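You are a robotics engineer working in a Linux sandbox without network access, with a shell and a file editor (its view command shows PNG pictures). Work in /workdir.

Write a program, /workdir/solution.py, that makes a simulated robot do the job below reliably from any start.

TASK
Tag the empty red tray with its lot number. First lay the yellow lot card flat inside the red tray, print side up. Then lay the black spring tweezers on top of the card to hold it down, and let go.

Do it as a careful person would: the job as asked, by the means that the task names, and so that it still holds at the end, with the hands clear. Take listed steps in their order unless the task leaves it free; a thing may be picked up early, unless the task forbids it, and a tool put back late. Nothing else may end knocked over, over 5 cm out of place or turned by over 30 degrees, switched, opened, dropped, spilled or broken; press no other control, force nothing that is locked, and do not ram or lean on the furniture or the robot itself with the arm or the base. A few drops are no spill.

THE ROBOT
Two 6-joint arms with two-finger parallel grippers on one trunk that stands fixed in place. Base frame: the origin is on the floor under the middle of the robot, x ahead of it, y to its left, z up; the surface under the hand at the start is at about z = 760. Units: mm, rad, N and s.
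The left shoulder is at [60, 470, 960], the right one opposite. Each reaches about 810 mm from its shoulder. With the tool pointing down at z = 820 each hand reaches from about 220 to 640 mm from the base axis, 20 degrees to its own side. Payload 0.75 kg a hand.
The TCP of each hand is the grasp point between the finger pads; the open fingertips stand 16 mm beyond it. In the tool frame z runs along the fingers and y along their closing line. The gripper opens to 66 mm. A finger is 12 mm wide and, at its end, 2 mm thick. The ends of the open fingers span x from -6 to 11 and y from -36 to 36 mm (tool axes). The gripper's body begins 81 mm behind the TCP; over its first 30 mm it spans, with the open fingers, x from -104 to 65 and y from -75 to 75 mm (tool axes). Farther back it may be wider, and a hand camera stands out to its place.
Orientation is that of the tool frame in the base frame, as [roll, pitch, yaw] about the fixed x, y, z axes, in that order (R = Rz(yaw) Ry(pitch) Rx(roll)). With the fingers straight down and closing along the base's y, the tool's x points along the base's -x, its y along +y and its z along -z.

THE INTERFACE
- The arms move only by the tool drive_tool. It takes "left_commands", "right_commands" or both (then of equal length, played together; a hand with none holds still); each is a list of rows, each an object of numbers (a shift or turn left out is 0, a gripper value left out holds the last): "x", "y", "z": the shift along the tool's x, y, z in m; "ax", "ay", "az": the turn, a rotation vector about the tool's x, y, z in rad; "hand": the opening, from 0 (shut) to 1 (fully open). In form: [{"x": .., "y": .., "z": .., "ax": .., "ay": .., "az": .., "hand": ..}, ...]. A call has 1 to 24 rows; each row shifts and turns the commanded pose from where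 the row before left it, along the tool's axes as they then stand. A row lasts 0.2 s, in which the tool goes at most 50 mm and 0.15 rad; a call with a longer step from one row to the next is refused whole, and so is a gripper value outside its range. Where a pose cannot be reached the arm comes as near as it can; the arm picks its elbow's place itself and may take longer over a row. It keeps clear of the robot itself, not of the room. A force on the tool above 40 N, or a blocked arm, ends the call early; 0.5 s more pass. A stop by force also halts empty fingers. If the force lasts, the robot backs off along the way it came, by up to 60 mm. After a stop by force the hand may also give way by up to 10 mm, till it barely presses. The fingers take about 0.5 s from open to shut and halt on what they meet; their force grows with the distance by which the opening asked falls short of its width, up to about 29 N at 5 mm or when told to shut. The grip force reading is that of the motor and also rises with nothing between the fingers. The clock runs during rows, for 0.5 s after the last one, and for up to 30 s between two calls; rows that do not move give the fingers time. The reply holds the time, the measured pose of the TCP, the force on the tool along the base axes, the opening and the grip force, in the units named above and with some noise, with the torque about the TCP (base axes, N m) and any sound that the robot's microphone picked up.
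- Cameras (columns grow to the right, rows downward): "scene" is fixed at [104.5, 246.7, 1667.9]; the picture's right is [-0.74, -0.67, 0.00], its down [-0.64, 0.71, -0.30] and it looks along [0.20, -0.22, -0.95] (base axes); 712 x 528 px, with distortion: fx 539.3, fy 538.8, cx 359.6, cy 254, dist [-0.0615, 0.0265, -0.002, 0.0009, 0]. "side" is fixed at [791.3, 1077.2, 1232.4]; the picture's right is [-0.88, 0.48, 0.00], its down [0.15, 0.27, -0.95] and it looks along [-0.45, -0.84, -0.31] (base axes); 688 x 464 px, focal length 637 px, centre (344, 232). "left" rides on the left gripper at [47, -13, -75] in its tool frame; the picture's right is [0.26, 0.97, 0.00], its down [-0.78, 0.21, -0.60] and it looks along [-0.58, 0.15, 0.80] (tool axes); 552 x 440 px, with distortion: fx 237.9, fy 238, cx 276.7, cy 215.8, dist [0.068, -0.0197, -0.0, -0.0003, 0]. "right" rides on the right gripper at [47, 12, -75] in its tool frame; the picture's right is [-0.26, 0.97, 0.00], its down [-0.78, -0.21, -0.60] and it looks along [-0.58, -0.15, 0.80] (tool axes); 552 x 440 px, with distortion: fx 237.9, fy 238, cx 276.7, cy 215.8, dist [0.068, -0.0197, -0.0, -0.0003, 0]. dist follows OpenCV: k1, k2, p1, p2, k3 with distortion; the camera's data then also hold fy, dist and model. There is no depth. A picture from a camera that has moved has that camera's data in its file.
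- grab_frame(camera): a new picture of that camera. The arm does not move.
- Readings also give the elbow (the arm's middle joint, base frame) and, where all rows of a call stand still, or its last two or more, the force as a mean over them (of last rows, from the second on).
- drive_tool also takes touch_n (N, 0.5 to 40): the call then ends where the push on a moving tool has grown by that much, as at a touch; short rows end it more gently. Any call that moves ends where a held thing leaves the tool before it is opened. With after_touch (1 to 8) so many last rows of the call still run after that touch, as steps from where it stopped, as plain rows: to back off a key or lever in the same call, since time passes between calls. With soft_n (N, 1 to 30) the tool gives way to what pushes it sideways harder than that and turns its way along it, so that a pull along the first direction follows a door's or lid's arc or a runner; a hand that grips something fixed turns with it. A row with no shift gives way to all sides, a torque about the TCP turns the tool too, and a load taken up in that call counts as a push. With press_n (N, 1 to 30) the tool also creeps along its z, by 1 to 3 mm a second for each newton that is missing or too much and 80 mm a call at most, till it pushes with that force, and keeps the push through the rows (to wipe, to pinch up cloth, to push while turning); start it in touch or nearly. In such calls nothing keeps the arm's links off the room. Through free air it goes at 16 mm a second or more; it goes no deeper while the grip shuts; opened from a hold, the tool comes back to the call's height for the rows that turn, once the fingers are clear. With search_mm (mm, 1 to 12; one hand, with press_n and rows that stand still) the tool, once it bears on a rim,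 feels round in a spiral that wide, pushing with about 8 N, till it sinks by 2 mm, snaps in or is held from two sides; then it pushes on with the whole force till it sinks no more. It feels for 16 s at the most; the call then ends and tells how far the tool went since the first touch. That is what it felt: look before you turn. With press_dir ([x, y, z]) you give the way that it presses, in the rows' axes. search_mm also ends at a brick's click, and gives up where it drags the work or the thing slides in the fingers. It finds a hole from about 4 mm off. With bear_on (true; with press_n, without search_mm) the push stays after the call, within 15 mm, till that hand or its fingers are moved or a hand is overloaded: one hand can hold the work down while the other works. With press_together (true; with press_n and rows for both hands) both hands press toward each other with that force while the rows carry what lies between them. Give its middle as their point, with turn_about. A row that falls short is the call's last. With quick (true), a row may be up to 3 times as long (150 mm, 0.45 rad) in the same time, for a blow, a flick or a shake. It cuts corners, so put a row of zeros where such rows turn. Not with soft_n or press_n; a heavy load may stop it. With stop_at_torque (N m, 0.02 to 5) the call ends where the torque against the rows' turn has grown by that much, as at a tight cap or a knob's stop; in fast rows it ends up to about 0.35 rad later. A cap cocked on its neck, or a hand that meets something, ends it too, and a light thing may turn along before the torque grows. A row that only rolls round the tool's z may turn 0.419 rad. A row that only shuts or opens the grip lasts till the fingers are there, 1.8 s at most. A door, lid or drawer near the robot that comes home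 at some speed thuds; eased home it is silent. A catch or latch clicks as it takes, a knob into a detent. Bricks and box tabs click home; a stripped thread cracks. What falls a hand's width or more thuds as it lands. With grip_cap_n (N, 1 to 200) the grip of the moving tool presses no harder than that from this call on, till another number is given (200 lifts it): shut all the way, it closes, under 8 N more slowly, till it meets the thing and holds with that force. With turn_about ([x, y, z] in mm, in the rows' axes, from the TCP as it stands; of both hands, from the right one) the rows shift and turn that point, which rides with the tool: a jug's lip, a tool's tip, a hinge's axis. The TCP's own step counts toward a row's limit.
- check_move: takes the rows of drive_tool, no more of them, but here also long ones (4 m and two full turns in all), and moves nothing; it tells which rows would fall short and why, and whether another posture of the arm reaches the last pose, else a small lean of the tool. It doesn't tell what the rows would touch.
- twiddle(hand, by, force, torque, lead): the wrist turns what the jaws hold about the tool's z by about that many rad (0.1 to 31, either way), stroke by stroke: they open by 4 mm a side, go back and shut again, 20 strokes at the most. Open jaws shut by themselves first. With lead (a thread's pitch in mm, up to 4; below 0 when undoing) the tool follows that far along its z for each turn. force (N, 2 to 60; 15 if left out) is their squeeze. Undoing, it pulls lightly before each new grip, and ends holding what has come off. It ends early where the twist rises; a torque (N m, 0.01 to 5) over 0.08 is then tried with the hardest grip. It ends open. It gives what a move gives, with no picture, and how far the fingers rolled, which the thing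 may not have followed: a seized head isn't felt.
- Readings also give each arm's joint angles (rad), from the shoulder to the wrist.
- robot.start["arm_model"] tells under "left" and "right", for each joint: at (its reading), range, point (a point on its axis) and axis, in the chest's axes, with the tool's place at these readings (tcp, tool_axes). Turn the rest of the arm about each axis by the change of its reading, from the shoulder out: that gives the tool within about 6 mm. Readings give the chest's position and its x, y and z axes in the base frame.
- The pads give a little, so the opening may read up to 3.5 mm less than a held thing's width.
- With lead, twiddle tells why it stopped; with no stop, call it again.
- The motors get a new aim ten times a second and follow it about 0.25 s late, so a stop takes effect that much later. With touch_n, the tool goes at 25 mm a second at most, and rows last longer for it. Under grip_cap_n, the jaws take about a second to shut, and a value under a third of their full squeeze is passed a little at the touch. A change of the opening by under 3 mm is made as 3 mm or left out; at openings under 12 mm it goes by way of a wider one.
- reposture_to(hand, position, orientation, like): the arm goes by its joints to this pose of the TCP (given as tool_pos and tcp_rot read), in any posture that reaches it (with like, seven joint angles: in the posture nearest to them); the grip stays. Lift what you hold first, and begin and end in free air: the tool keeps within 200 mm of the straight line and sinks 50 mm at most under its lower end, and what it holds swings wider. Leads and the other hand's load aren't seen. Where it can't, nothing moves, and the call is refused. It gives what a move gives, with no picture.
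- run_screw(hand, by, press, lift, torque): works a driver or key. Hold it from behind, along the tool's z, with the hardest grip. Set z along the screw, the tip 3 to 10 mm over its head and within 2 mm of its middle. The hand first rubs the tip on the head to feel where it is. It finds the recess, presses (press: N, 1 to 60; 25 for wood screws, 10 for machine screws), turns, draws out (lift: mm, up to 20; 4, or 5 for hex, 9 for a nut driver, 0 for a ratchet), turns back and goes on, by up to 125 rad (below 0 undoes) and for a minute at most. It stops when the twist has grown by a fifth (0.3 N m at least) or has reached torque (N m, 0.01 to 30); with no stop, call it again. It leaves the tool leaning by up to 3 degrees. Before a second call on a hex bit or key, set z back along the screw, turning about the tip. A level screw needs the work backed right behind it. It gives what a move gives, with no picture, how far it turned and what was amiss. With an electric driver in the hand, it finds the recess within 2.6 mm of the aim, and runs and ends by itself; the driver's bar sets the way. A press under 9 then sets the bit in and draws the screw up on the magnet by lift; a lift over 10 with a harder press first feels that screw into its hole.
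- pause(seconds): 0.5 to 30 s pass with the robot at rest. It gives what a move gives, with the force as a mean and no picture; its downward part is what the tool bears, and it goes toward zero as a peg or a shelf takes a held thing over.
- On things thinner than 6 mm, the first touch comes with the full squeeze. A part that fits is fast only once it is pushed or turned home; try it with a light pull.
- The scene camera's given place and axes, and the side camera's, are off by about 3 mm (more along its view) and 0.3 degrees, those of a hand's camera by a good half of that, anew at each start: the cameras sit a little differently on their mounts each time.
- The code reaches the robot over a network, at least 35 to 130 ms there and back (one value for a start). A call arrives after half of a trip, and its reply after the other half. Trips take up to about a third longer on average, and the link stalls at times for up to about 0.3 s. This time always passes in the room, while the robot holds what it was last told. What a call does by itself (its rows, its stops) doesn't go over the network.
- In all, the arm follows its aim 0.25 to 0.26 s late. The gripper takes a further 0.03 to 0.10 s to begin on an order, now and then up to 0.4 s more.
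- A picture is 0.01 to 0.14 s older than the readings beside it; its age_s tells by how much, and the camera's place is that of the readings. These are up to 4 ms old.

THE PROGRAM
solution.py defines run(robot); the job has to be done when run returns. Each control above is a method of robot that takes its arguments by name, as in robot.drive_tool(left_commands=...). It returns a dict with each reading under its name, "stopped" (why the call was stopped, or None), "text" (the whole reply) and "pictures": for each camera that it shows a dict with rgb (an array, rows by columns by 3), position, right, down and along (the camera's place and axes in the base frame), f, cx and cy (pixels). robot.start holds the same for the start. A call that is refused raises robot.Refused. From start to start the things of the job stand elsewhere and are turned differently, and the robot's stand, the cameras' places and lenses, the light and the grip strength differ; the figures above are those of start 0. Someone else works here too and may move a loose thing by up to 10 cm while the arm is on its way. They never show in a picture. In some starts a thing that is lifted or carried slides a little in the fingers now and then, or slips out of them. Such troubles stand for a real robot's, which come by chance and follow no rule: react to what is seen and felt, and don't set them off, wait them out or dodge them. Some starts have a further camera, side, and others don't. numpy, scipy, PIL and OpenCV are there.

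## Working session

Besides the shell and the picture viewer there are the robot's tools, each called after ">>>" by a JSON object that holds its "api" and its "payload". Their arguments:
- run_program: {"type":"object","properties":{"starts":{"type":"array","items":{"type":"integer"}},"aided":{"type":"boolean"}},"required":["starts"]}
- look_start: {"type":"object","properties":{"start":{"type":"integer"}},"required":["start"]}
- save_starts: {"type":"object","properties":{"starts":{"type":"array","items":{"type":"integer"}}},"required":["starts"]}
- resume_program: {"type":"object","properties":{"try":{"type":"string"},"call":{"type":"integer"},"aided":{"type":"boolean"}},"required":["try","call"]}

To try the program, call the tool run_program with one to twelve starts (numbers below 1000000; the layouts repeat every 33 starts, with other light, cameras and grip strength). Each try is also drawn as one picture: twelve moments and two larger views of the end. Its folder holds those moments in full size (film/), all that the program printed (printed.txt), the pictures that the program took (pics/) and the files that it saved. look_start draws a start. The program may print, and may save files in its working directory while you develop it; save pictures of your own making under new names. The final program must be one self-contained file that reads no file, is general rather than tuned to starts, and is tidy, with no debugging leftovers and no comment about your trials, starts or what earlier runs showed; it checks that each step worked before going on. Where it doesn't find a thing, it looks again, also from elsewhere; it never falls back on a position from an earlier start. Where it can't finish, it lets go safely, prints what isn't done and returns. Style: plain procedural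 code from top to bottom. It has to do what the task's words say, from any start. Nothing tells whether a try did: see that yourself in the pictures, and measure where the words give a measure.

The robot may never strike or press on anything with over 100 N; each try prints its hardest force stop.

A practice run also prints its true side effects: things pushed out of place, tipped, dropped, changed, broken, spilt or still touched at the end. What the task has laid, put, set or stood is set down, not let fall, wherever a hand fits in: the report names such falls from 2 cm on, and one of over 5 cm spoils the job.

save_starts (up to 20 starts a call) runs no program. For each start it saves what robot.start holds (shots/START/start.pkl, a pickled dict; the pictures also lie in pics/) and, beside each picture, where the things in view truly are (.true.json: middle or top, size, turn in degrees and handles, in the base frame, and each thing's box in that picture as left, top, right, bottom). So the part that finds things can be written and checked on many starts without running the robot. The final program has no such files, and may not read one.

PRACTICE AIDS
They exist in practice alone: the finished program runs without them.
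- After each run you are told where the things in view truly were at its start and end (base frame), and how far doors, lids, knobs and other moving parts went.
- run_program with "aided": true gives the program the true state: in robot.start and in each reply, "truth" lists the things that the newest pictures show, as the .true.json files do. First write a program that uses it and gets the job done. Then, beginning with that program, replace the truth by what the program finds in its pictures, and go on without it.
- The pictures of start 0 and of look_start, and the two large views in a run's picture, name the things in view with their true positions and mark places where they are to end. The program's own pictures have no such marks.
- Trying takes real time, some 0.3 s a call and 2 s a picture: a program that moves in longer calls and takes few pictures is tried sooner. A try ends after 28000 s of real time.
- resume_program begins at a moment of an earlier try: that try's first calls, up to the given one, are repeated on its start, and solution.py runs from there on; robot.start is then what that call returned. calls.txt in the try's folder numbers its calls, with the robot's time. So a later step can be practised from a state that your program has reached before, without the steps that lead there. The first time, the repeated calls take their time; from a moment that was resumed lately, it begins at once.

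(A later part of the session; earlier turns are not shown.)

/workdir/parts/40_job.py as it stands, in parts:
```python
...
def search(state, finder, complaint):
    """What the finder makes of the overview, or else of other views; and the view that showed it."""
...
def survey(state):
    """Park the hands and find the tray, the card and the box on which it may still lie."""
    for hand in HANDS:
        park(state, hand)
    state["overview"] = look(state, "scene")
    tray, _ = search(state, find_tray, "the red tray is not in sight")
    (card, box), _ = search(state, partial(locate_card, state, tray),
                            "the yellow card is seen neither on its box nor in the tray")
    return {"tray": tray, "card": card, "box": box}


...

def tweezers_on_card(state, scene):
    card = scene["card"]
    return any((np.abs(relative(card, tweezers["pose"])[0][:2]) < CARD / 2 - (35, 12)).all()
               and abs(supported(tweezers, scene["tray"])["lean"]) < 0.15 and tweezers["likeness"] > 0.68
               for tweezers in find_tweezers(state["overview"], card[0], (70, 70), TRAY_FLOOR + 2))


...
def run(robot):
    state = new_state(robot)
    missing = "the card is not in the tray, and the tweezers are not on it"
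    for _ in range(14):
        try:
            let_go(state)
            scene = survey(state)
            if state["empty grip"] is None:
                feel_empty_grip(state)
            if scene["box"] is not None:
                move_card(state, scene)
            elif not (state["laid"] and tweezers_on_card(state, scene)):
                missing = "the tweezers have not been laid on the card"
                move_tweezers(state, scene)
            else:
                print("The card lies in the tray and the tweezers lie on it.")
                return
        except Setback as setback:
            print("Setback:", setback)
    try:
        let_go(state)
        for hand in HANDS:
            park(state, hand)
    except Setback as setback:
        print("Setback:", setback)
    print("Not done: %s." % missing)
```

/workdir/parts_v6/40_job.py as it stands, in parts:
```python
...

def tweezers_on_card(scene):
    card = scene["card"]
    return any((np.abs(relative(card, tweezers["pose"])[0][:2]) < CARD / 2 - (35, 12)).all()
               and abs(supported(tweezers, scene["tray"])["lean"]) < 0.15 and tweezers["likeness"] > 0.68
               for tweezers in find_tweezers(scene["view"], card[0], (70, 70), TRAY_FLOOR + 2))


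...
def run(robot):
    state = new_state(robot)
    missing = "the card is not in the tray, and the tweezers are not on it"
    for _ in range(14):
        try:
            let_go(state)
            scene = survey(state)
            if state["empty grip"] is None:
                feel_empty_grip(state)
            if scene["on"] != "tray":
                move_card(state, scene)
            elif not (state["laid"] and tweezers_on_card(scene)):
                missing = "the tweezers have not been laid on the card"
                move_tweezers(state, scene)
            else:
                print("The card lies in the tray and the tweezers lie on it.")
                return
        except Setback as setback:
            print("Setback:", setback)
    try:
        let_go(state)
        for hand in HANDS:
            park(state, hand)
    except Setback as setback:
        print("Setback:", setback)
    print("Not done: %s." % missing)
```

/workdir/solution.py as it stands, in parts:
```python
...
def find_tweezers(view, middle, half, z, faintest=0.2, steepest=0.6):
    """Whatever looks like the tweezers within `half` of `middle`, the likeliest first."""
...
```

```bash
cd /workdir && grep -v "correct\|touch\|ease\|survey tray\|tweezers?" runs/036_start180/trace.txt | cut -c1-190
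```

```text
[0] start keys True
[15] empty grip 21.6 0.0
[15] card: overhang 19.3 askew 0.4 skew None
[17]   sight right 438 share 1.00 off 23.2 thing [2.51 6.54 0.  ] offsets [-2.18 -0.45  1.05  1.93  2.2  -5.04]
[18]   unmoved? [  1.11 -15.22   0.  ] 0.8082706766917294 0.3865546218487395
[20]   sight right 470 share 1.00 off 0.2 thing [-0.4  -0.43  0.  ] offsets [-2.16 -0.45  1.05  1.84  2.31 -5.01]
[24]   slid [-1.03 -0.19 -1.05] [17.5, 7.7, 1.0]
[39] card: overhang 19.4 askew 0.1 skew 0.5235987755982988
[41]   sight left 351 share 0.98 off 17.0 thing [-2.77  4.75  0.  ] offsets [ 0.99  0.51 -0.88  0.79  1.38  0.01]
[42]   unmoved? [-0.03  0.17  0.  ] 0.8222222222222222 0.8674242424242424
[44]   unmoved? [0.08 0.52 0.  ] 0.8222222222222222 0.8566037735849057
[45]   sight left 368 share 0.96 off 3.6 thing [-1.87  3.45  0.  ] offsets [ 0.91  0.48 -0.93  0.44  1.66  0.06]
[49]   sight left 364 share 1.00 off 0.7 thing [-0.56  0.6   0.  ] offsets [ 0.89  0.45 -0.93  0.63  1.81  0.19]
[50]   at card: edge [0.79 7.35 1.18]
[54]   held [ 7.02  0.84 63.85] [-0.8  -0.67  1.19] share 0.91
[54] lay -61 [494.4   -0.18 760.  ] share 0.87
[56]   laying [ 0.82 -0.05 -0.19] 3.4 9.1 [2.7, -3.9, 5.0]
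[56]    truth  56 ute card [503.0, -11.0, 792.0] -92.0 23 [762.0, 822.0]
[57]   laying [ 0.92 -1.69  1.59] 6.1 8.5 [-9.5, 9.7, 10.0]
[57]    truth  57 ute card [504.0, -12.0, 786.0] -91.0 19 [762.0, 809.0]
[58]   laying [ 1.14 -2.53  2.65] 9.1 9.1 [-14.6, 9.6, 6.4]
[58]    truth  58 ute card [506.0, -15.0, 782.0] -89.0 19 [762.0, 801.0]
[59]   laying [ 0.29 -2.34  0.38] 14.2 0.0 [-15.6, 14.1, 3.1]
[59]    truth  59 ute card [505.0, -22.0, 765.0] -87.0 0 [764.0, 766.0]
[60]   laying [-0.72 -0.08 -1.33] 20.2 0.1 [-16.1, 15.5, 2.6]
[60]    truth  60 ute card [505.0, -22.0, 765.0] -87.0 0 [764.0, 766.0]
[75] way 6.4 clear 25.5 gap 21 hold 0 [180.  27.  10.]
[75] drag (28.964284896850586, None)
[75] tweezers [518.52 187.31 760.  ] False lean 0.00 like 0.98 cramped True
[77]   tweezers found 110.0 [  2.01 -12.65   0.  ] 0.9999351508113211 False lean 0.00
[79]   tweezers seen [-2.    2.25  0.  ] likeness 0.98 lean 0.00
[82]   tweezers seen [-30.64  36.43   0.  ] likeness 0.08 lean -0.00
[82] Setback: the tweezers are no longer where they were
[99] way 7.2 clear 25.4 gap 21 hold 0 [180.   0.  33.]
[99] drag (14.0, array([-17.98,  -8.75,   0.  ]))
[99] tweezers [576.15 182.47 760.  ] False lean 0.00 like 0.95 cramped True
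[101]   tweezers found 110.0 [ 3.82 -8.22  0.  ] 0.999875168788561 False lean 0.00
[106]   tweezers seen [-2.51 -1.86  0.  ] likeness 0.99 lean 0.00
[111]   tweezers seen [-2.16 -0.74  0.  ] likeness 0.98 lean 0.00
[115] tweezers width 0.2 [ 1.7   0.91 -3.07]
[115]    truth taken 115 tweezers [588.0, 200.0, 765.0] 126.0 56 [759.0, 770.0]
[115]    truth pressed 115 tweezers [588.0, 200.0, 765.0] 126.0 56 [759.0, 770.0]
[116]    truth dragged 116 tweezers [569.0, 190.0, 765.0] 127.0 56 [760.0, 770.0]
[135] way 7.1 clear 29.4 gap 21 hold 0 [180.   0.  33.]
[135] drag (26.76668357849121, None)
[135] tweezers [547.65 167.15 760.  ] False lean 0.00 like 0.97 cramped True
[137]   tweezers found 110.0 [ 2.3  -7.68  0.  ] 0.9999323183614929 False lean 0.00
[141]   tweezers seen [-2.84 -2.29  0.  ] likeness 0.99 lean 0.00
[146]   tweezers seen [-1.51 -0.22  0.  ] likeness 0.98 lean 0.00
[151] tweezers width 1.3 [-0.81  0.11 -1.57]
[151]    truth taken 151 tweezers [563.0, 186.0, 763.0] 130.0 27 [760.0, 767.0]
[152] STOP stopped in row 4 (left hand): the held thing left the tool; the commanded pose is now the measured one []
[152] Setback: the left arm was stopped: stopped in row 4 (left hand): the held thing left the tool; the commanded pose is now the measured one
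[170] way 7.1 clear 30.8 gap 21 hold 0 [180.   0.  33.]
[170] drag (26.04215431213379, None)
[170] tweezers [548.73 169.47 760.  ] False lean 0.00 like 0.97 cramped True
[172]   tweezers found 110.0 [ 3.11 -7.31  0.  ] 0.999964196762477 False lean 0.00
[174]   tweezers seen [-2.87 -2.43  0.  ] likeness 0.99 lean 0.00
[176]   tweezers seen [-1.93 -0.85  0.  ] likeness 0.99 lean 0.00
[184] tweezers width 1.9 [ 4.39 -4.02 -1.3 ]
[184]    truth taken 184 tweezers [561.0, 185.0, 764.0] 142.0 41 [760.0, 769.0]
[186]    truth carried 186 tweezers [495.0, -17.0, 874.0] 87.0 55 [867.0, 882.0]
[187]   sight left 486 share 0.81 off 11.6 thing [0.84 3.18 0.  ] offsets [ 1.45  0.47 -1.04  1.28  1.43  0.23]
[196]    truth set 196 tweezers [509.0, -13.0, 770.0] 77.0 50 [765.0, 775.0]
[212] way 7.9 clear 21.5 gap 21 hold 0 [180.  14.  26.]
[212] drag (54.35102209407726, None)
[212] tweezers [486.54 -53.02 765.  ] False lean 0.00 like 0.91 cramped True
[214]   tweezers found 110.0 [17.42 -1.43  0.  ] 0.999999950092832 False lean 0.00
[216]   tweezers seen [0.82 1.97 0.  ] likeness 0.88 lean -0.00
[218]   tweezers seen [0.69 0.09 0.  ] likeness 0.85 lean 0.00
[225] tweezers width 9.0 [ 0.33 -0.76 -0.95]
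[225]    truth taken 225 tweezers [510.0, -12.0, 769.0] 77.0 20 [766.0, 772.0]
[227]    truth carried 227 tweezers [506.0, -29.0, 868.0] 70.0 23 [861.0, 876.0]
[228]   sight left 327 share 0.99 off 15.7 thing [-0.6   5.79  0.  ] offsets [ 2.11  0.89 -1.11  2.32  0.58  0.46]
[235]    truth set 235 tweezers [514.0, -16.0, 769.0] 71.0 24 [766.0, 772.0]
[255] way 7.4 clear 24.5 gap 21 hold 0 [180.   0.  33.]
[255] drag (31.557230874665578, None)
[255] tweezers [470.06 -56.98 765.  ] False lean 0.00 like 0.93 cramped True
[257]   tweezers found 110.0 [16.77 -3.61  0.  ] 0.9997181471438096 False lean 0.00
[259]   tweezers seen [-1.29 -2.71  0.  ] likeness 0.89 lean 0.00
[264]   tweezers seen [3.73 1.02 0.  ] likeness 0.88 lean -0.00
[273] tweezers width 7.7 [ 1.94 -1.82 -6.53]
[273]    truth taken 273 tweezers [508.0, -18.0, 768.0] 77.0 5 [766.0, 769.0]
[274] STOP stopped in row 5 (left hand): the held thing left the tool; the commanded pose is now the measured one []
[274] Setback: the left arm was stopped: stopped in row 5 (left hand): the held thing left the tool; the commanded pose is now the measured one
[296] way 9.3 clear 18.1 gap 28 hold -10 [180.  14.  33.]
[296] drag (27.832096879963288, None)
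[296] tweezers [472.86 -58.36 765.  ] True lean 0.00 like 0.86 cramped True
[298]   tweezers found 110.0 [ 16.51 -13.44   0.  ] 0.9992838489686747 True lean 0.00
[301]   tweezers seen [9.45 2.13 0.  ] likeness 0.80 lean -0.00
[304]   tweezers seen [8.59 0.06 0.  ] likeness 0.83 lean 0.00
[312] tweezers width 1.9 [-0.04 -2.26 -8.03]
[312]    truth taken 312 tweezers [514.0, -17.0, 771.0] 76.0 55 [766.0, 776.0]
[314]    truth carried 314 tweezers [481.0, -28.0, 901.0] 100.0 55 [896.0, 906.0]
[315]   sight left 293 share 1.00 off 19.4 thing [ 6.02 -0.4   0.  ] offsets [ 2.94  0.05 -1.37  3.32  1.2   0.83]
[323]    truth set 323 tweezers [496.0, -24.0, 772.0] 98.0 53 [767.0, 777.0]
[345] way 6.1 clear 24.2 gap 0 hold -22 [180.  27.  10.]
[345] drag (24.0, None)
[345] tweezers [434.71 -79.88 765.  ] False lean 0.00 like 0.95 cramped True
[345] Setback: the tweezers cannot be drawn into the open
[367] way 7.8 clear 13.8 gap 21 hold 0 [180.  27.  18.]
[367] drag (32.29479618642479, None)
[367] tweezers [434.59 -79.49 765.  ] False lean 0.00 like 0.94 cramped True
[369]   tweezers found 110.0 [  5.23 -29.2    0.  ] 0.9984028876455557 False lean -0.00
[371]   tweezers seen [6.05 8.51 0.  ] likeness 0.90 lean -0.14
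[374]   tweezers seen [ 8.39 -3.75  0.  ] likeness 0.87 lean -0.14
[379] tweezers width 8.6 [ 1.38 -1.7   7.24]
[379]    truth taken 379 tweezers [489.0, -24.0, 768.0] 98.0 13 [766.0, 771.0]
[381]    truth carried 381 tweezers [478.0, -24.0, 863.0] 99.0 11 [860.0, 866.0]
[382]   sight left 216 share 0.98 off 22.5 thing [5.89 1.21 0.  ] offsets [ 4.04  0.35 -1.07  4.55  1.37  0.81]
[382] Setback: the left hand does not see the card where it was
[387]    truth set 387 tweezers [487.0, -25.0, 768.0] 98.0 11 [766.0, 770.0]
[412] way 7.8 clear 16.1 gap 21 hold 0 [180.  27.  18.]
[412] drag (41.13563207218721, None)
[412] tweezers [435.   -80.58 765.  ] False lean -0.00 like 0.95 cramped True
[414]   tweezers found 110.0 [  8.16 -27.15   0.  ] 0.999671895236587 False lean -0.06
[416]   tweezers seen [4.82 6.85 0.  ] likeness 0.88 lean -0.12
[418]   tweezers seen [ 7.02 -3.49  0.  ] likeness 0.87 lean -0.09
[423] tweezers width 9.6 [ 1.39 -2.1   6.76]
[423]    truth taken 423 tweezers [490.0, -26.0, 769.0] 96.0 20 [766.0, 772.0]
[424] STOP stopped in row 9 (left hand): the held thing left the tool; the commanded pose is now the measured one []
[424] Setback: the left arm was stopped: stopped in row 9 (left hand): the held thing left the tool; the commanded pose is now the measured one
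[448] way 7.7 clear 23.2 gap 28 hold -10 [180.  27.  18.]
[448] drag (34.26351439854213, None)
[448] tweezers [454.83 -69.1  765.  ] True lean 0.00 like 0.85 cramped True
[450]   tweezers found 110.0 [  5.26 -27.44   0.  ] 0.9986642823858434 True lean 0.00
[453]   tweezers seen [-0.76  3.58  0.  ] likeness 0.72 lean 0.00
[455]   tweezers seen [ 0.06 -4.06  0.  ] likeness 0.69 lean 0.00
[461] tweezers width 1.9 [-0.83 -2.31  3.85]
[461]    truth taken 461 tweezers [508.0, -15.0, 771.0] 110.0 69 [766.0, 777.0]
[463]    truth carried 463 tweezers [488.0, -30.0, 878.0] 98.0 70 [872.0, 885.0]
[464]   sight left 255 share 0.91 off 21.1 thing [1.7  4.27 0.  ] offsets [ 3.94  0.69 -1.18  4.69  0.73  0.31]
[469]    truth set 469 tweezers [499.0, -18.0, 771.0] 98.0 69 [766.0, 777.0]
[494] way 7.9 clear 29.0 gap 28 hold -10 [180.  27.  18.]
[494] drag (41.46954206420275, None)
[494] tweezers [425.06 -83.63 765.  ] True lean 0.00 like 0.82 cramped True
[496]   tweezers found 110.0 [ 17.2  -33.83   0.  ] 0.9973993481121723 True lean 0.00
[498]   tweezers seen [2.58 5.83 0.  ] likeness 0.69 lean -0.00
[500]   tweezers seen [ 6.79 -3.27  0.  ] likeness 0.73 lean 0.00
[507] tweezers width 1.8 [-1.02 -3.08 -2.09]
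[507]    truth taken 507 tweezers [501.0, -19.0, 771.0] 90.0 69 [766.0, 777.0]
[509]    truth carried 509 tweezers [468.0, -36.0, 890.0] 95.0 69 [885.0, 896.0]
[510]   sight left 181 share 1.00 off 30.3 thing [ 8.36 -0.9   0.  ] offsets [ 5.62  0.31 -1.06  6.    1.27 -1.33]
[510] Setback: the left hand does not see the card where it was
[517]    truth set 517 tweezers [502.0, -19.0, 771.0] 90.0 69 [766.0, 777.0]
[520] Not done: the tweezers have not been laid on the card.
```

View /workdir/runs/036_start180/film.png

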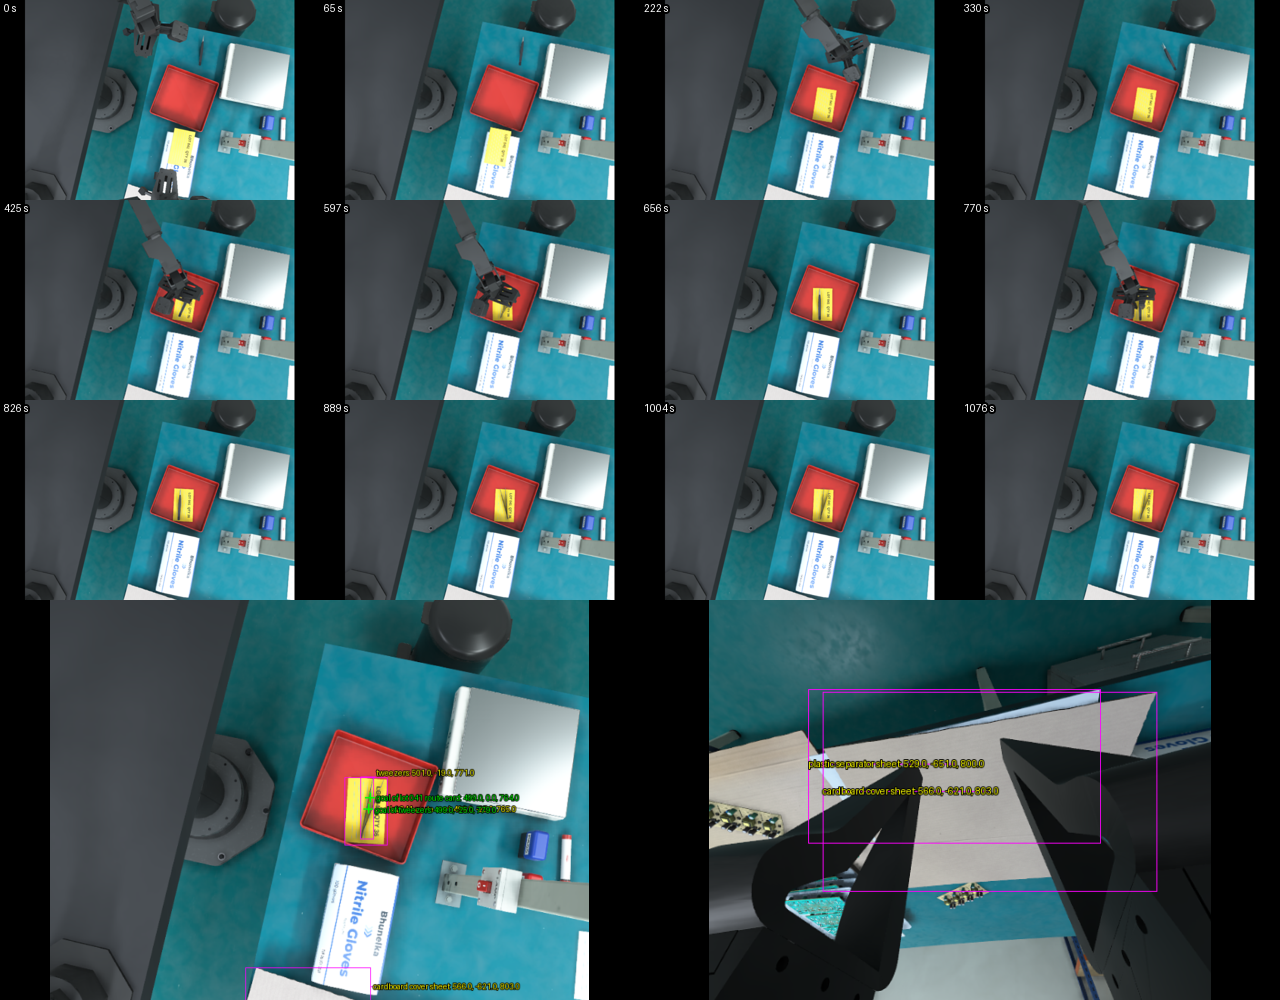

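```bash
cd /workdir && python3 - <<'E'
p='parts/40_job.py'; s=open(p).read()
s=s.replace('''    (card, box), _ = search(state, partial(locate_card, state, tray),
                            "the yellow card is seen neither on its box nor in the tray")
    return {"tray": tray, "card": card, "box": box}
''','''    (card, box), view = search(state, partial(locate_card, state, tray),
                               "the yellow card is seen neither on its box nor in the tray")
    return {"tray": tray, "card": card, "box": box, "card view": view}
''')
s=s.replace('def tweezers_on_card(state, scene):','def tweezers_on_card(scene):').replace('find_tweezers(state["overview"], card[0]','find_tweezers(scene["card view"], card[0]').replace('tweezers_on_card(state, scene))','tweezers_on_card(scene))')
open(p,'w').write(s)
E
sh build.sh; grep -n "_BLIND =" solution.py
```

```text
1363:_BLIND = ''
```

>>> {"api": "run_program", "payload": {"starts": [180,300,301,302,303,304,305,306,307,308,309,310]}}

```text
start 180: the program ran to its end; ended at 618 s after 324 calls; force stops 0; side effects: none; picture: runs/037_start180/film.png
truly, at the start (base frame, mm): lot 041 route card middle [520.0, -183.0, 827.0], turned -90.0 degrees; red reject tray top [498.0, 1.0, 764.0], turned -9.0 degrees; tweezers middle [531.0, 208.0, 761.0], turned 94.0 degrees; box of nitrile gloves middle [520.0, -243.0, 793.0], turned -90.0 degrees; bench lamp switch middle [642.0, -130.0, 1090.0], turned to 12.0 degrees (shut -12.0, open 12.0); red reject tray middle [498.0, 1.0, 780.0], turned -9.0 degrees; tweezer leg middle [531.0, 204.0, 770.0], turned to 10.6 degrees (shut 11.0, open 0.0); tare key middle [628.0, 60.0, 786.0], slid to -0.0 (shut 0.0, open 2.0); cardboard cover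 sheet middle [566.0, -621.0, 803.0], turned -90.0 degrees; plastic separator sheet middle [529.0, -651.0, 800.0], turned -90.0 degrees; reject stamp middle [820.0, -110.0, 795.0], turned -90.0 degrees
truly, at the end (base frame, mm): lot 041 route card middle [510.0, -29.0, 765.0], turned -98.0 degrees; red reject tray top [498.0, 0.0, 764.0], turned -9.0 degrees; tweezers middle [521.0, -35.0, 771.0], turned 81.0 degrees; plastic separator sheet middle [529.0, -651.0, 800.0], turned -90.0 degrees; cardboard cover sheet middle [566.0, -621.0, 803.0], turned -90.0 degrees
truly, parts that move: bench lamp switch turns from -12 (shut) to 12 (open) degrees: 12 at the start, 12 to 12 on the way, 12 at the end; tweezer leg turns from 11 (shut) to 0 (open) degrees: 10.6 at the start, -0 to 10.7 on the way, 10.7 at the end; tare key slides from 0 (shut) to 2 (open) mm: -0 at the start, -0 to -0 on the way, -0 at the end
Setback: the left hand does not see the card where it was
Setback: a pose is out of reach
Setback: the left arm was stopped: stopped in row 6 (left hand): the held thing left the tool; the c
Setback: the left hand did not get to its place
Setback: the left hand did not get to its place
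Not done: the tweezers have not been laid on the card.

start 300: the program ran to its end; ended at 83 s after 48 calls; force stops 0; side effects: none; picture: runs/037_start300/film.png
truly, at the start (base frame, mm): lot 041 route card middle [420.0, -183.0, 827.0], turned -90.0 degrees; red reject tray top [356.0, 24.0, 764.0], turned 172.0 degrees; tweezers middle [432.0, 207.0, 761.0], turned -48.0 degrees; bench lamp switch middle [542.0, -130.0, 1090.0], turned to 12.0 degrees (shut -12.0, open 12.0); box of nitrile gloves middle [420.0, -243.0, 793.0], turned -90.0 degrees; red reject tray middle [356.0, 24.0, 780.0], turned 172.0 degrees; tweezer leg middle [430.0, 210.0, 770.0], turned to 10.6 degrees (shut 11.0, open 0.0); tare key middle [528.0, 60.0, 786.0], slid to -0.0 (shut 0.0, open 2.0); circuit board panel middle [540.0, -485.0, 769.0], turned 180.0 degrees; bench scale middle [650.0, 140.0, 786.0], turned -90.0 degrees; reject stamp middle [720.0, -110.0, 795.0], turned -90.0 degrees; pass stamp middle [720.0, -30.0, 795.0], turned -90.0 degrees; cardboard cover sheet middle [466.0, -621.0, 803.0], turned -90.0 degrees
truly, at the end (base frame, mm): lot 041 route card middle [356.0, 3.0, 765.0], turned -99.0 degrees; red reject tray top [356.0, 24.0, 764.0], turned 172.0 degrees; tweezers middle [357.0, 9.0, 767.0], turned -99.0 degrees; plastic separator sheet middle [429.0, -651.0, 800.0], turned -90.0 degrees; cardboard cover sheet middle [466.0, -621.0, 803.0], turned -90.0 degrees; circuit board panel middle [365.0, -485.0, 769.0], turned 179.0 degrees; circuit board panel middle [540.0, -485.0, 769.0], turned 180.0 degrees
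truly, parts that move: bench lamp switch turns from -12 (shut) to 12 (open) degrees: 12 at the start, 12 to 12 on the way, 12 at the end; tweezer leg turns from 11 (shut) to 0 (open) degrees: 10.6 at the start, 10.3 to 10.7 on the way, 10.6 at the end; tare key slides from 0 (shut) to 2 (open) mm: -0 at the start, -0 to -0 on the way, -0 at the end
The card lies in the tray and the tweezers lie on it.

start 301: the program ran to its end; ended at 124 s after 71 calls; force stops 0; side effects: none; picture: runs/037_start301/film.png
truly, at the start (base frame, mm): lot 041 route card middle [420.0, -33.0, 827.0], turned -90.0 degrees; red reject tray top [358.0, 182.0, 764.0], turned -21.0 degrees; tweezers middle [345.0, 400.0, 761.0], turned 81.0 degrees; plastic separator sheet middle [429.0, -501.0, 800.0], turned -90.0 degrees; cardboard cover sheet middle [466.0, -471.0, 803.0], turned -90.0 degrees; bench lamp switch middle [543.0, 20.0, 1090.0], turned to 12.0 degrees (shut -12.0, open 12.0); red reject tray middle [358.0, 182.0, 780.0], turned -21.0 degrees; rear panel of the work mat middle [476.0, -885.0, 773.0], turned 77.0 degrees; tweezer leg middle [345.0, 397.0, 770.0], turned to 10.6 degrees (shut 11.0, open 0.0); tare key middle [528.0, 210.0, 786.0], slid to -0.0 (shut 0.0, open 2.0); circuit board panel middle [540.0, -335.0, 769.0], turned 180.0 degrees; bench scale middle [650.0, 290.0, 786.0], turned -90.0 degrees; front panel of the work mat middle [362.0, -1012.0, 773.0], turned -122.0 degrees; cardboard work mat middle [437.0, -1025.0, 756.0], turned -90.0 degrees
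truly, at the end (base frame, mm): lot 041 route card middle [362.0, 170.0, 765.0], turned -90.0 degrees; red reject tray top [358.0, 182.0, 764.0], turned -21.0 degrees; tweezers middle [361.0, 180.0, 767.0], turned 91.0 degrees; plastic separator sheet middle [429.0, -501.0, 800.0], turned -90.0 degrees; cardboard cover sheet middle [466.0, -471.0, 803.0], turned -90.0 degrees; rear panel of the work mat middle [476.0, -885.0, 773.0], turned 77.0 degrees
truly, parts that move: bench lamp switch turns from -12 (shut) to 12 (open) degrees: 12 at the start, 12 to 12 on the way, 12 at the end; tweezer leg turns from 11 (shut) to 0 (open) degrees: 10.6 at the start, 3.4 to 10.7 on the way, 10.6 at the end; tare key slides from 0 (shut) to 2 (open) mm: -0 at the start, -0 to -0 on the way, -0 at the end
Setback: the card has been moved
The card lies in the tray and the tweezers lie on it.

start 302: the program ran to its end; ended at 88 s after 53 calls; force stops 0; side effects: none; picture: runs/037_start302/film.png
truly, at the start (base frame, mm): lot 041 route card middle [420.0, -33.0, 827.0], turned -90.0 degrees; red reject tray top [362.0, 157.0, 764.0], turned 106.0 degrees; tweezers middle [337.0, 378.0, 761.0], turned -99.0 degrees; tweezer leg middle [338.0, 381.0, 770.0], turned to 10.6 degrees (shut 11.0, open 0.0); bench lamp switch middle [542.0, 20.0, 1090.0], turned to 12.0 degrees (shut -12.0, open 12.0); red reject tray middle [362.0, 157.0, 780.0], turned 106.0 degrees; box of nitrile gloves middle [420.0, -93.0, 793.0], turned -90.0 degrees; tare key middle [528.0, 210.0, 786.0], slid to -0.0 (shut 0.0, open 2.0); bench scale middle [650.0, 290.0, 786.0], turned -90.0 degrees
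truly, at the end (base frame, mm): lot 041 route card middle [369.0, 133.0, 765.0], turned -73.0 degrees; red reject tray top [362.0, 157.0, 764.0], turned 107.0 degrees; tweezers middle [367.0, 139.0, 767.0], turned -73.0 degrees; plastic separator sheet middle [430.0, -501.0, 800.0], turned -90.0 degrees; cardboard cover sheet middle [467.0, -471.0, 803.0], turned -90.0 degrees; rear panel of the work mat middle [477.0, -884.0, 773.0], turned 77.0 degrees
truly, parts that move: tweezer leg turns from 11 (shut) to 0 (open) degrees: 10.6 at the start, 10.4 to 10.6 on the way, 10.6 at the end; bench lamp switch turns from -12 (shut) to 12 (open) degrees: 12 at the start, 12 to 12 on the way, 12 at the end; tare key slides from 0 (shut) to 2 (open) mm: -0 at the start, -0 to -0 on the way, -0 at the end
The card lies in the tray and the tweezers lie on it.

start 303: the program ran to its end; ended at 125 s after 73 calls; force stops 0; side effects: none; picture: runs/037_start303/film.png
truly, at the start (base frame, mm): lot 041 route card middle [420.0, -83.0, 827.0], turned -90.0 degrees; red reject tray top [375.0, 120.0, 764.0], turned -99.0 degrees; tweezers middle [363.0, 319.0, 761.0], turned 64.0 degrees; tweezer leg middle [361.0, 316.0, 770.0], turned to 10.6 degrees (shut 11.0, open 0.0); bench lamp switch middle [542.0, -30.0, 1090.0], turned to 12.0 degrees (shut -12.0, open 12.0); tare key middle [528.0, 160.0, 786.0], slid to -0.0 (shut 0.0, open 2.0); red reject tray middle [375.0, 120.0, 780.0], turned -99.0 degrees; box of nitrile gloves middle [420.0, -143.0, 793.0], turned -90.0 degrees; bench scale middle [650.0, 240.0, 786.0], turned -90.0 degrees; pass stamp middle [720.0, 70.0, 795.0], turned -90.0 degrees; circuit board panel middle [365.0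, -385.0, 769.0], turned 179.0 degrees
truly, at the end (base frame, mm): lot 041 route card middle [378.0, 97.0, 765.0], turned -99.0 degrees; red reject tray top [375.0, 120.0, 764.0], turned -99.0 degrees; tweezers middle [378.0, 106.0, 767.0], turned 80.0 degrees; plastic separator sheet middle [430.0, -551.0, 800.0], turned -90.0 degrees; cardboard cover sheet middle [467.0, -521.0, 803.0], turned -90.0 degrees; circuit board panel middle [365.0, -385.0, 769.0], turned 179.0 degrees; circuit board panel middle [540.0, -385.0, 769.0], turned 180.0 degrees
truly, parts that move: tweezer leg turns from 11 (shut) to 0 (open) degrees: 10.6 at the start, 10.3 to 10.6 on the way, 10.6 at the end; bench lamp switch turns from -12 (shut) to 12 (open) degrees: 12 at the start, 12 to 12 on the way, 12 at the end; tare key slides from 0 (shut) to 2 (open) mm: -0 at the start, -0 to -0 on the way, -0 at the end; top pedestal drawer slides from 0 (shut) to 455 (open) mm: 0 at the start, 0 to 0 on the way, 0 at the end
Setback: the card has been moved
The card lies in the tray and the tweezers lie on it.

start 304: the program ran to its end; ended at 87 s after 54 calls; force stops 0; side effects: none; picture: runs/037_start304/film.png
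truly, at the start (base frame, mm): lot 041 route card middle [420.0, -33.0, 827.0], turned -90.0 degrees; red reject tray top [396.0, 145.0, 764.0], turned -7.0 degrees; tweezers middle [403.0, 334.0, 761.0], turned -54.0 degrees; plastic separator sheet middle [429.0, -501.0, 800.0], turned -90.0 degrees; cardboard cover sheet middle [466.0, -471.0, 803.0], turned -90.0 degrees; tweezer leg middle [401.0, 337.0, 770.0], turned to 10.6 degrees (shut 11.0, open 0.0); tare key middle [528.0, 210.0, 786.0], slid to -0.0 (shut 0.0, open 2.0); rear panel of the work mat middle [476.0, -885.0, 773.0], turned 77.0 degrees; bench scale middle [650.0, 290.0, 786.0], turned -90.0 degrees; red reject tray middle [396.0, 145.0, 780.0], turned -7.0 degrees; bench lamp switch middle [543.0, 20.0, 1090.0], turned to 12.0 degrees (shut -12.0, open 12.0); front panel of the work mat middle [362.0, -1012.0, 773.0], turned -122.0 degrees; pass stamp middle [720.0, 120.0, 795.0], turned -90.0 degrees; cardboard work mat middle [437.0, -1025.0, 756.0], turned -90.0 degrees
truly, at the end (base frame, mm): lot 041 route card middle [396.0, 127.0, 765.0], turned -97.0 degrees; red reject tray top [396.0, 145.0, 764.0], turned -7.0 degrees; tweezers middle [398.0, 134.0, 767.0], turned -99.0 degrees; plastic separator sheet middle [429.0, -501.0, 800.0], turned -90.0 degrees; cardboard cover sheet middle [466.0, -471.0, 803.0], turned -90.0 degrees
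truly, parts that move: tweezer leg turns from 11 (shut) to 0 (open) degrees: 10.6 at the start, 8.9 to 10.6 on the way, 10.6 at the end; tare key slides from 0 (shut) to 2 (open) mm: -0 at the start, -0 to -0 on the way, -0 at the end; bench lamp switch turns from -12 (shut) to 12 (open) degrees: 12 at the start, 12 to 12 on the way, 12 at the end
The card lies in the tray and the tweezers lie on it.

start 305: the program ran to its end; ended at 91 s after 51 calls; force stops 0; side effects: none; picture: runs/037_start305/film.png
truly, at the start (base frame, mm): lot 041 route card middle [420.0, -83.0, 827.0], turned -90.0 degrees; red reject tray top [349.0, 102.0, 764.0], turned -5.0 degrees; tweezers middle [393.0, 282.0, 761.0], turned 164.0 degrees; box of nitrile gloves middle [420.0, -143.0, 793.0], turned -90.0 degrees; tweezer leg middle [397.0, 281.0, 770.0], turned to 10.6 degrees (shut 11.0, open 0.0); tare key middle [528.0, 160.0, 786.0], slid to -0.0 (shut 0.0, open 2.0); red reject tray middle [349.0, 102.0, 780.0], turned -5.0 degrees; bench scale middle [650.0, 240.0, 786.0], turned -90.0 degrees; circuit board panel middle [540.0, -385.0, 769.0], turned 180.0 degrees; pass stamp middle [720.0, 70.0, 795.0], turned -90.0 degrees; reject stamp middle [720.0, -10.0, 795.0], turned -90.0 degrees
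truly, at the end (base frame, mm): lot 041 route card middle [357.0, 81.0, 765.0], turned -96.0 degrees; red reject tray top [349.0, 102.0, 764.0], turned -5.0 degrees; tweezers middle [357.0, 90.0, 767.0], turned 84.0 degrees; plastic separator sheet middle [430.0, -551.0, 800.0], turned -90.0 degrees; cardboard cover sheet middle [467.0, -521.0, 803.0], turned -90.0 degrees; circuit board panel middle [365.0, -385.0, 769.0], turned 179.0 degrees
truly, parts that move: tweezer leg turns from 11 (shut) to 0 (open) degrees: 10.6 at the start, 10.2 to 10.6 on the way, 10.6 at the end; tare key slides from 0 (shut) to 2 (open) mm: -0 at the start, -0 to -0 on the way, -0 at the end; top pedestal drawer slides from 0 (shut) to 455 (open) mm: 0 at the start, 0 to 0 on the way, 0 at the end
The card lies in the tray and the tweezers lie on it.

start 306: the program ran to its end; ended at 126 s after 71 calls; force stops 0; side effects: none; picture: runs/037_start306/film.png
truly, at the start (base frame, mm): lot 041 route card middle [420.0, -183.0, 827.0], turned -90.0 degrees; red reject tray top [365.0, 18.0, 764.0], turned -24.0 degrees; tweezers middle [321.0, 256.0, 761.0], turned -179.0 degrees; box of nitrile gloves middle [420.0, -243.0, 793.0], turned -90.0 degrees; bench lamp switch middle [542.0, -130.0, 1090.0], turned to 12.0 degrees (shut -12.0, open 12.0); tweezer leg middle [324.0, 256.0, 770.0], turned to 10.6 degrees (shut 11.0, open 0.0); circuit board panel middle [540.0, -485.0, 769.0], turned 180.0 degrees; red reject tray middle [365.0, 18.0, 780.0], turned -24.0 degrees; tare key middle [528.0, 60.0, 786.0], slid to -0.0 (shut 0.0, open 2.0); reject stamp middle [720.0, -110.0, 795.0], turned -90.0 degrees; cardboard cover sheet middle [466.0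, -621.0, 803.0], turned -90.0 degrees; pass stamp middle [720.0, -30.0, 795.0], turned -90.0 degrees; plastic separator sheet middle [429.0, -651.0, 800.0], turned -90.0 degrees; bench scale middle [650.0, 140.0, 786.0], turned -90.0 degrees
truly, at the end (base frame, mm): lot 041 route card middle [368.0, 6.0, 765.0], turned -88.0 degrees; red reject tray top [365.0, 18.0, 764.0], turned -24.0 degrees; tweezers middle [365.0, 14.0, 767.0], turned 92.0 degrees; plastic separator sheet middle [429.0, -651.0, 800.0], turned -90.0 degrees; cardboard cover sheet middle [466.0, -621.0, 803.0], turned -90.0 degrees; circuit board panel middle [540.0, -485.0, 769.0], turned 180.0 degrees
truly, parts that move: bench lamp switch turns from -12 (shut) to 12 (open) degrees: 12 at the start, 12 to 12 on the way, 12 at the end; tweezer leg turns from 11 (shut) to 0 (open) degrees: 10.6 at the start, 10.5 to 10.6 on the way, 10.6 at the end; tare key slides from 0 (shut) to 2 (open) mm: -0 at the start, -0 to -0 on the way, -0 at the end
Setback: the left hand does not see the card where it was
The card lies in the tray and the tweezers lie on it.

start 307: the program ran to its end; ended at 89 s after 51 calls; force stops 0; side effects: none; picture: runs/037_start307/film.png
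truly, at the start (base frame, mm): lot 041 route card middle [420.0, -33.0, 827.0], turned -90.0 degrees; red reject tray top [361.0, 156.0, 764.0], turned -175.0 degrees; tweezers middle [363.0, 352.0, 761.0], turned -76.0 degrees; tweezer leg middle [362.0, 355.0, 770.0], turned to 10.6 degrees (shut 11.0, open 0.0); bench lamp switch middle [543.0, 20.0, 1090.0], turned to 12.0 degrees (shut -12.0, open 12.0); box of nitrile gloves middle [420.0, -93.0, 793.0], turned -90.0 degrees; tare key middle [528.0, 210.0, 786.0], slid to -0.0 (shut 0.0, open 2.0); red reject tray middle [361.0, 156.0, 780.0], turned -175.0 degrees; bench scale middle [650.0, 290.0, 786.0], turned -90.0 degrees; circuit board panel middle [365.0, -335.0, 769.0], turned 179.0 degrees; pass stamp middle [720.0, 120.0, 795.0], turned -90.0 degrees; circuit board panel middle [540.0, -335.0, 769.0], turned 180.0 degrees; reject stamp middle [720.0, 40.0, 795.0], turned -90.0 degrees
truly, at the end (base frame, mm): lot 041 route card middle [367.0, 132.0, 765.0], turned -85.0 degrees; red reject tray top [361.0, 156.0, 764.0], turned -175.0 degrees; tweezers middle [366.0, 137.0, 767.0], turned -85.0 degrees; plastic separator sheet middle [429.0, -501.0, 800.0], turned -90.0 degrees; plastic separator sheet middle [448.0, -506.0, 779.0], turned -90.0 degrees; cardboard cover sheet middle [466.0, -471.0, 803.0], turned -90.0 degrees; circuit board panel middle [365.0, -335.0, 769.0], turned 179.0 degrees; rear panel of the work mat middle [476.0, -885.0, 773.0], turned 77.0 degrees
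truly, parts that move: tweezer leg turns from 11 (shut) to 0 (open) degrees: 10.6 at the start, 10.1 to 10.6 on the way, 10.6 at the end; bench lamp switch turns from -12 (shut) to 12 (open) degrees: 12 at the start, 12 to 12 on the way, 12 at the end; tare key slides from 0 (shut) to 2 (open) mm: -0 at the start, -0 to -0 on the way, -0 at the end; top pedestal drawer slides from 0 (shut) to 455 (open) mm: 0 at the start, 0 to 0 on the way, 0 at the end
The card lies in the tray and the tweezers lie on it.

start 308: the program ran to its end; ended at 115 s after 65 calls; force stops 0; side effects: none; picture: runs/037_start308/film.png
truly, at the start (base frame, mm): lot 041 route card middle [420.0, -83.0, 827.0], turned -90.0 degrees; red reject tray top [362.0, 130.0, 764.0], turned 7.0 degrees; tweezers middle [394.0, 268.0, 761.0], turned 1.0 degrees; red reject tray middle [362.0, 130.0, 780.0], turned 7.0 degrees; tweezer leg middle [391.0, 268.0, 770.0], turned to 10.6 degrees (shut 11.0, open 0.0); bench lamp switch middle [542.0, -30.0, 1090.0], turned to 12.0 degrees (shut -12.0, open 12.0); tare key middle [528.0, 160.0, 786.0], slid to -0.0 (shut 0.0, open 2.0); box of nitrile gloves middle [420.0, -143.0, 793.0], turned -90.0 degrees; bench scale middle [650.0, 240.0, 786.0], turned -90.0 degrees; pass stamp middle [720.0, 70.0, 795.0], turned -90.0 degrees
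truly, at the end (base frame, mm): lot 041 route card middle [366.0, 110.0, 765.0], turned -83.0 degrees; red reject tray top [362.0, 130.0, 764.0], turned 7.0 degrees; tweezers middle [366.0, 107.0, 767.0], turned -83.0 degrees; plastic separator sheet middle [429.0, -551.0, 800.0], turned -90.0 degrees; cardboard cover sheet middle [466.0, -521.0, 803.0], turned -90.0 degrees; plastic separator sheet middle [448.0, -556.0, 779.0], turned -90.0 degrees; circuit board panel middle [365.0, -385.0, 769.0], turned 179.0 degrees
truly, parts that move: tweezer leg turns from 11 (shut) to 0 (open) degrees: 10.6 at the start, 10.4 to 10.7 on the way, 10.6 at the end; bench lamp switch turns from -12 (shut) to 12 (open) degrees: 12 at the start, 12 to 12 on the way, 12 at the end; tare key slides from 0 (shut) to 2 (open) mm: -0 at the start, -0 to -0 on the way, -0 at the end
The card lies in the tray and the tweezers lie on it.

start 309: the program ran to its end; ended at 128 s after 75 calls; force stops 0; side effects: none; picture: runs/037_start309/film.png
truly, at the start (base frame, mm): lot 041 route card middle [420.0, -83.0, 827.0], turned -90.0 degrees; red reject tray top [386.0, 139.0, 764.0], turned 10.0 degrees; tweezers middle [495.0, 338.0, 761.0], turned 80.0 degrees; bench lamp switch middle [542.0, -30.0, 1090.0], turned to 12.0 degrees (shut -12.0, open 12.0); box of nitrile gloves middle [420.0, -143.0, 793.0], turned -90.0 degrees; red reject tray middle [386.0, 139.0, 780.0], turned 10.0 degrees; tare key middle [528.0, 160.0, 786.0], slid to -0.0 (shut 0.0, open 2.0); tweezer leg middle [495.0, 335.0, 770.0], turned to 10.6 degrees (shut 11.0, open 0.0); bench scale middle [650.0, 240.0, 786.0], turned -90.0 degrees
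truly, at the end (base frame, mm): lot 041 route card middle [389.0, 113.0, 765.0], turned -80.0 degrees; red reject tray top [386.0, 139.0, 764.0], turned 10.0 degrees; tweezers middle [384.0, 124.0, 767.0], turned 100.0 degrees; plastic separator sheet middle [429.0, -551.0, 800.0], turned -90.0 degrees; cardboard cover sheet middle [466.0, -521.0, 803.0], turned -90.0 degrees; plastic separator sheet middle [448.0, -556.0, 779.0], turned -90.0 degrees
truly, parts that move: bench lamp switch turns from -12 (shut) to 12 (open) degrees: 12 at the start, 12 to 12 on the way, 12 at the end; tare key slides from 0 (shut) to 2 (open) mm: -0 at the start, -0 to -0 on the way, -0 at the end; tweezer leg turns from 11 (shut) to 0 (open) degrees: 10.6 at the start, 9.6 to 10.6 on the way, 10.6 at the end
Setback: the card has been moved
The card lies in the tray and the tweezers lie on it.

start 310: the program ran to its end; ended at 90 s after 55 calls; force stops 0; side effects: none; picture: runs/037_start310/film.png
truly, at the start (base frame, mm): lot 041 route card middle [420.0, -33.0, 827.0], turned -90.0 degrees; red reject tray top [400.0, 160.0, 764.0], turned -90.0 degrees; tweezers middle [417.0, 324.0, 761.0], turned -44.0 degrees; bench lamp switch middle [542.0, 20.0, 1090.0], turned to 12.0 degrees (shut -12.0, open 12.0); tweezer leg middle [414.0, 326.0, 770.0], turned to 10.6 degrees (shut 11.0, open 0.0); box of nitrile gloves middle [420.0, -93.0, 793.0], turned -90.0 degrees; red reject tray middle [400.0, 160.0, 780.0], turned -90.0 degrees; tare key middle [528.0, 210.0, 786.0], slid to -0.0 (shut 0.0, open 2.0); bench scale middle [650.0, 290.0, 786.0], turned -90.0 degrees
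truly, at the end (base frame, mm): lot 041 route card middle [404.0, 135.0, 765.0], turned -90.0 degrees; red reject tray top [400.0, 160.0, 764.0], turned -90.0 degrees; tweezers middle [401.0, 136.0, 767.0], turned -90.0 degrees; plastic separator sheet middle [430.0, -501.0, 800.0], turned -90.0 degrees; plastic separator sheet middle [448.0, -505.0, 779.0], turned -90.0 degrees; cardboard cover sheet middle [467.0, -471.0, 803.0], turned -90.0 degrees; rear panel of the work mat middle [477.0, -884.0, 773.0], turned 77.0 degrees
truly, parts that move: bench lamp switch turns from -12 (shut) to 12 (open) degrees: 12 at the start, 12 to 12 on the way, 12 at the end; tweezer leg turns from 11 (shut) to 0 (open) degrees: 10.6 at the start, 9.9 to 10.6 on the way, 10.6 at the end; tare key slides from 0 (shut) to 2 (open) mm: -0 at the start, -0 to -0 on the way, -0 at the end
The card lies in the tray and the tweezers lie on it.
```

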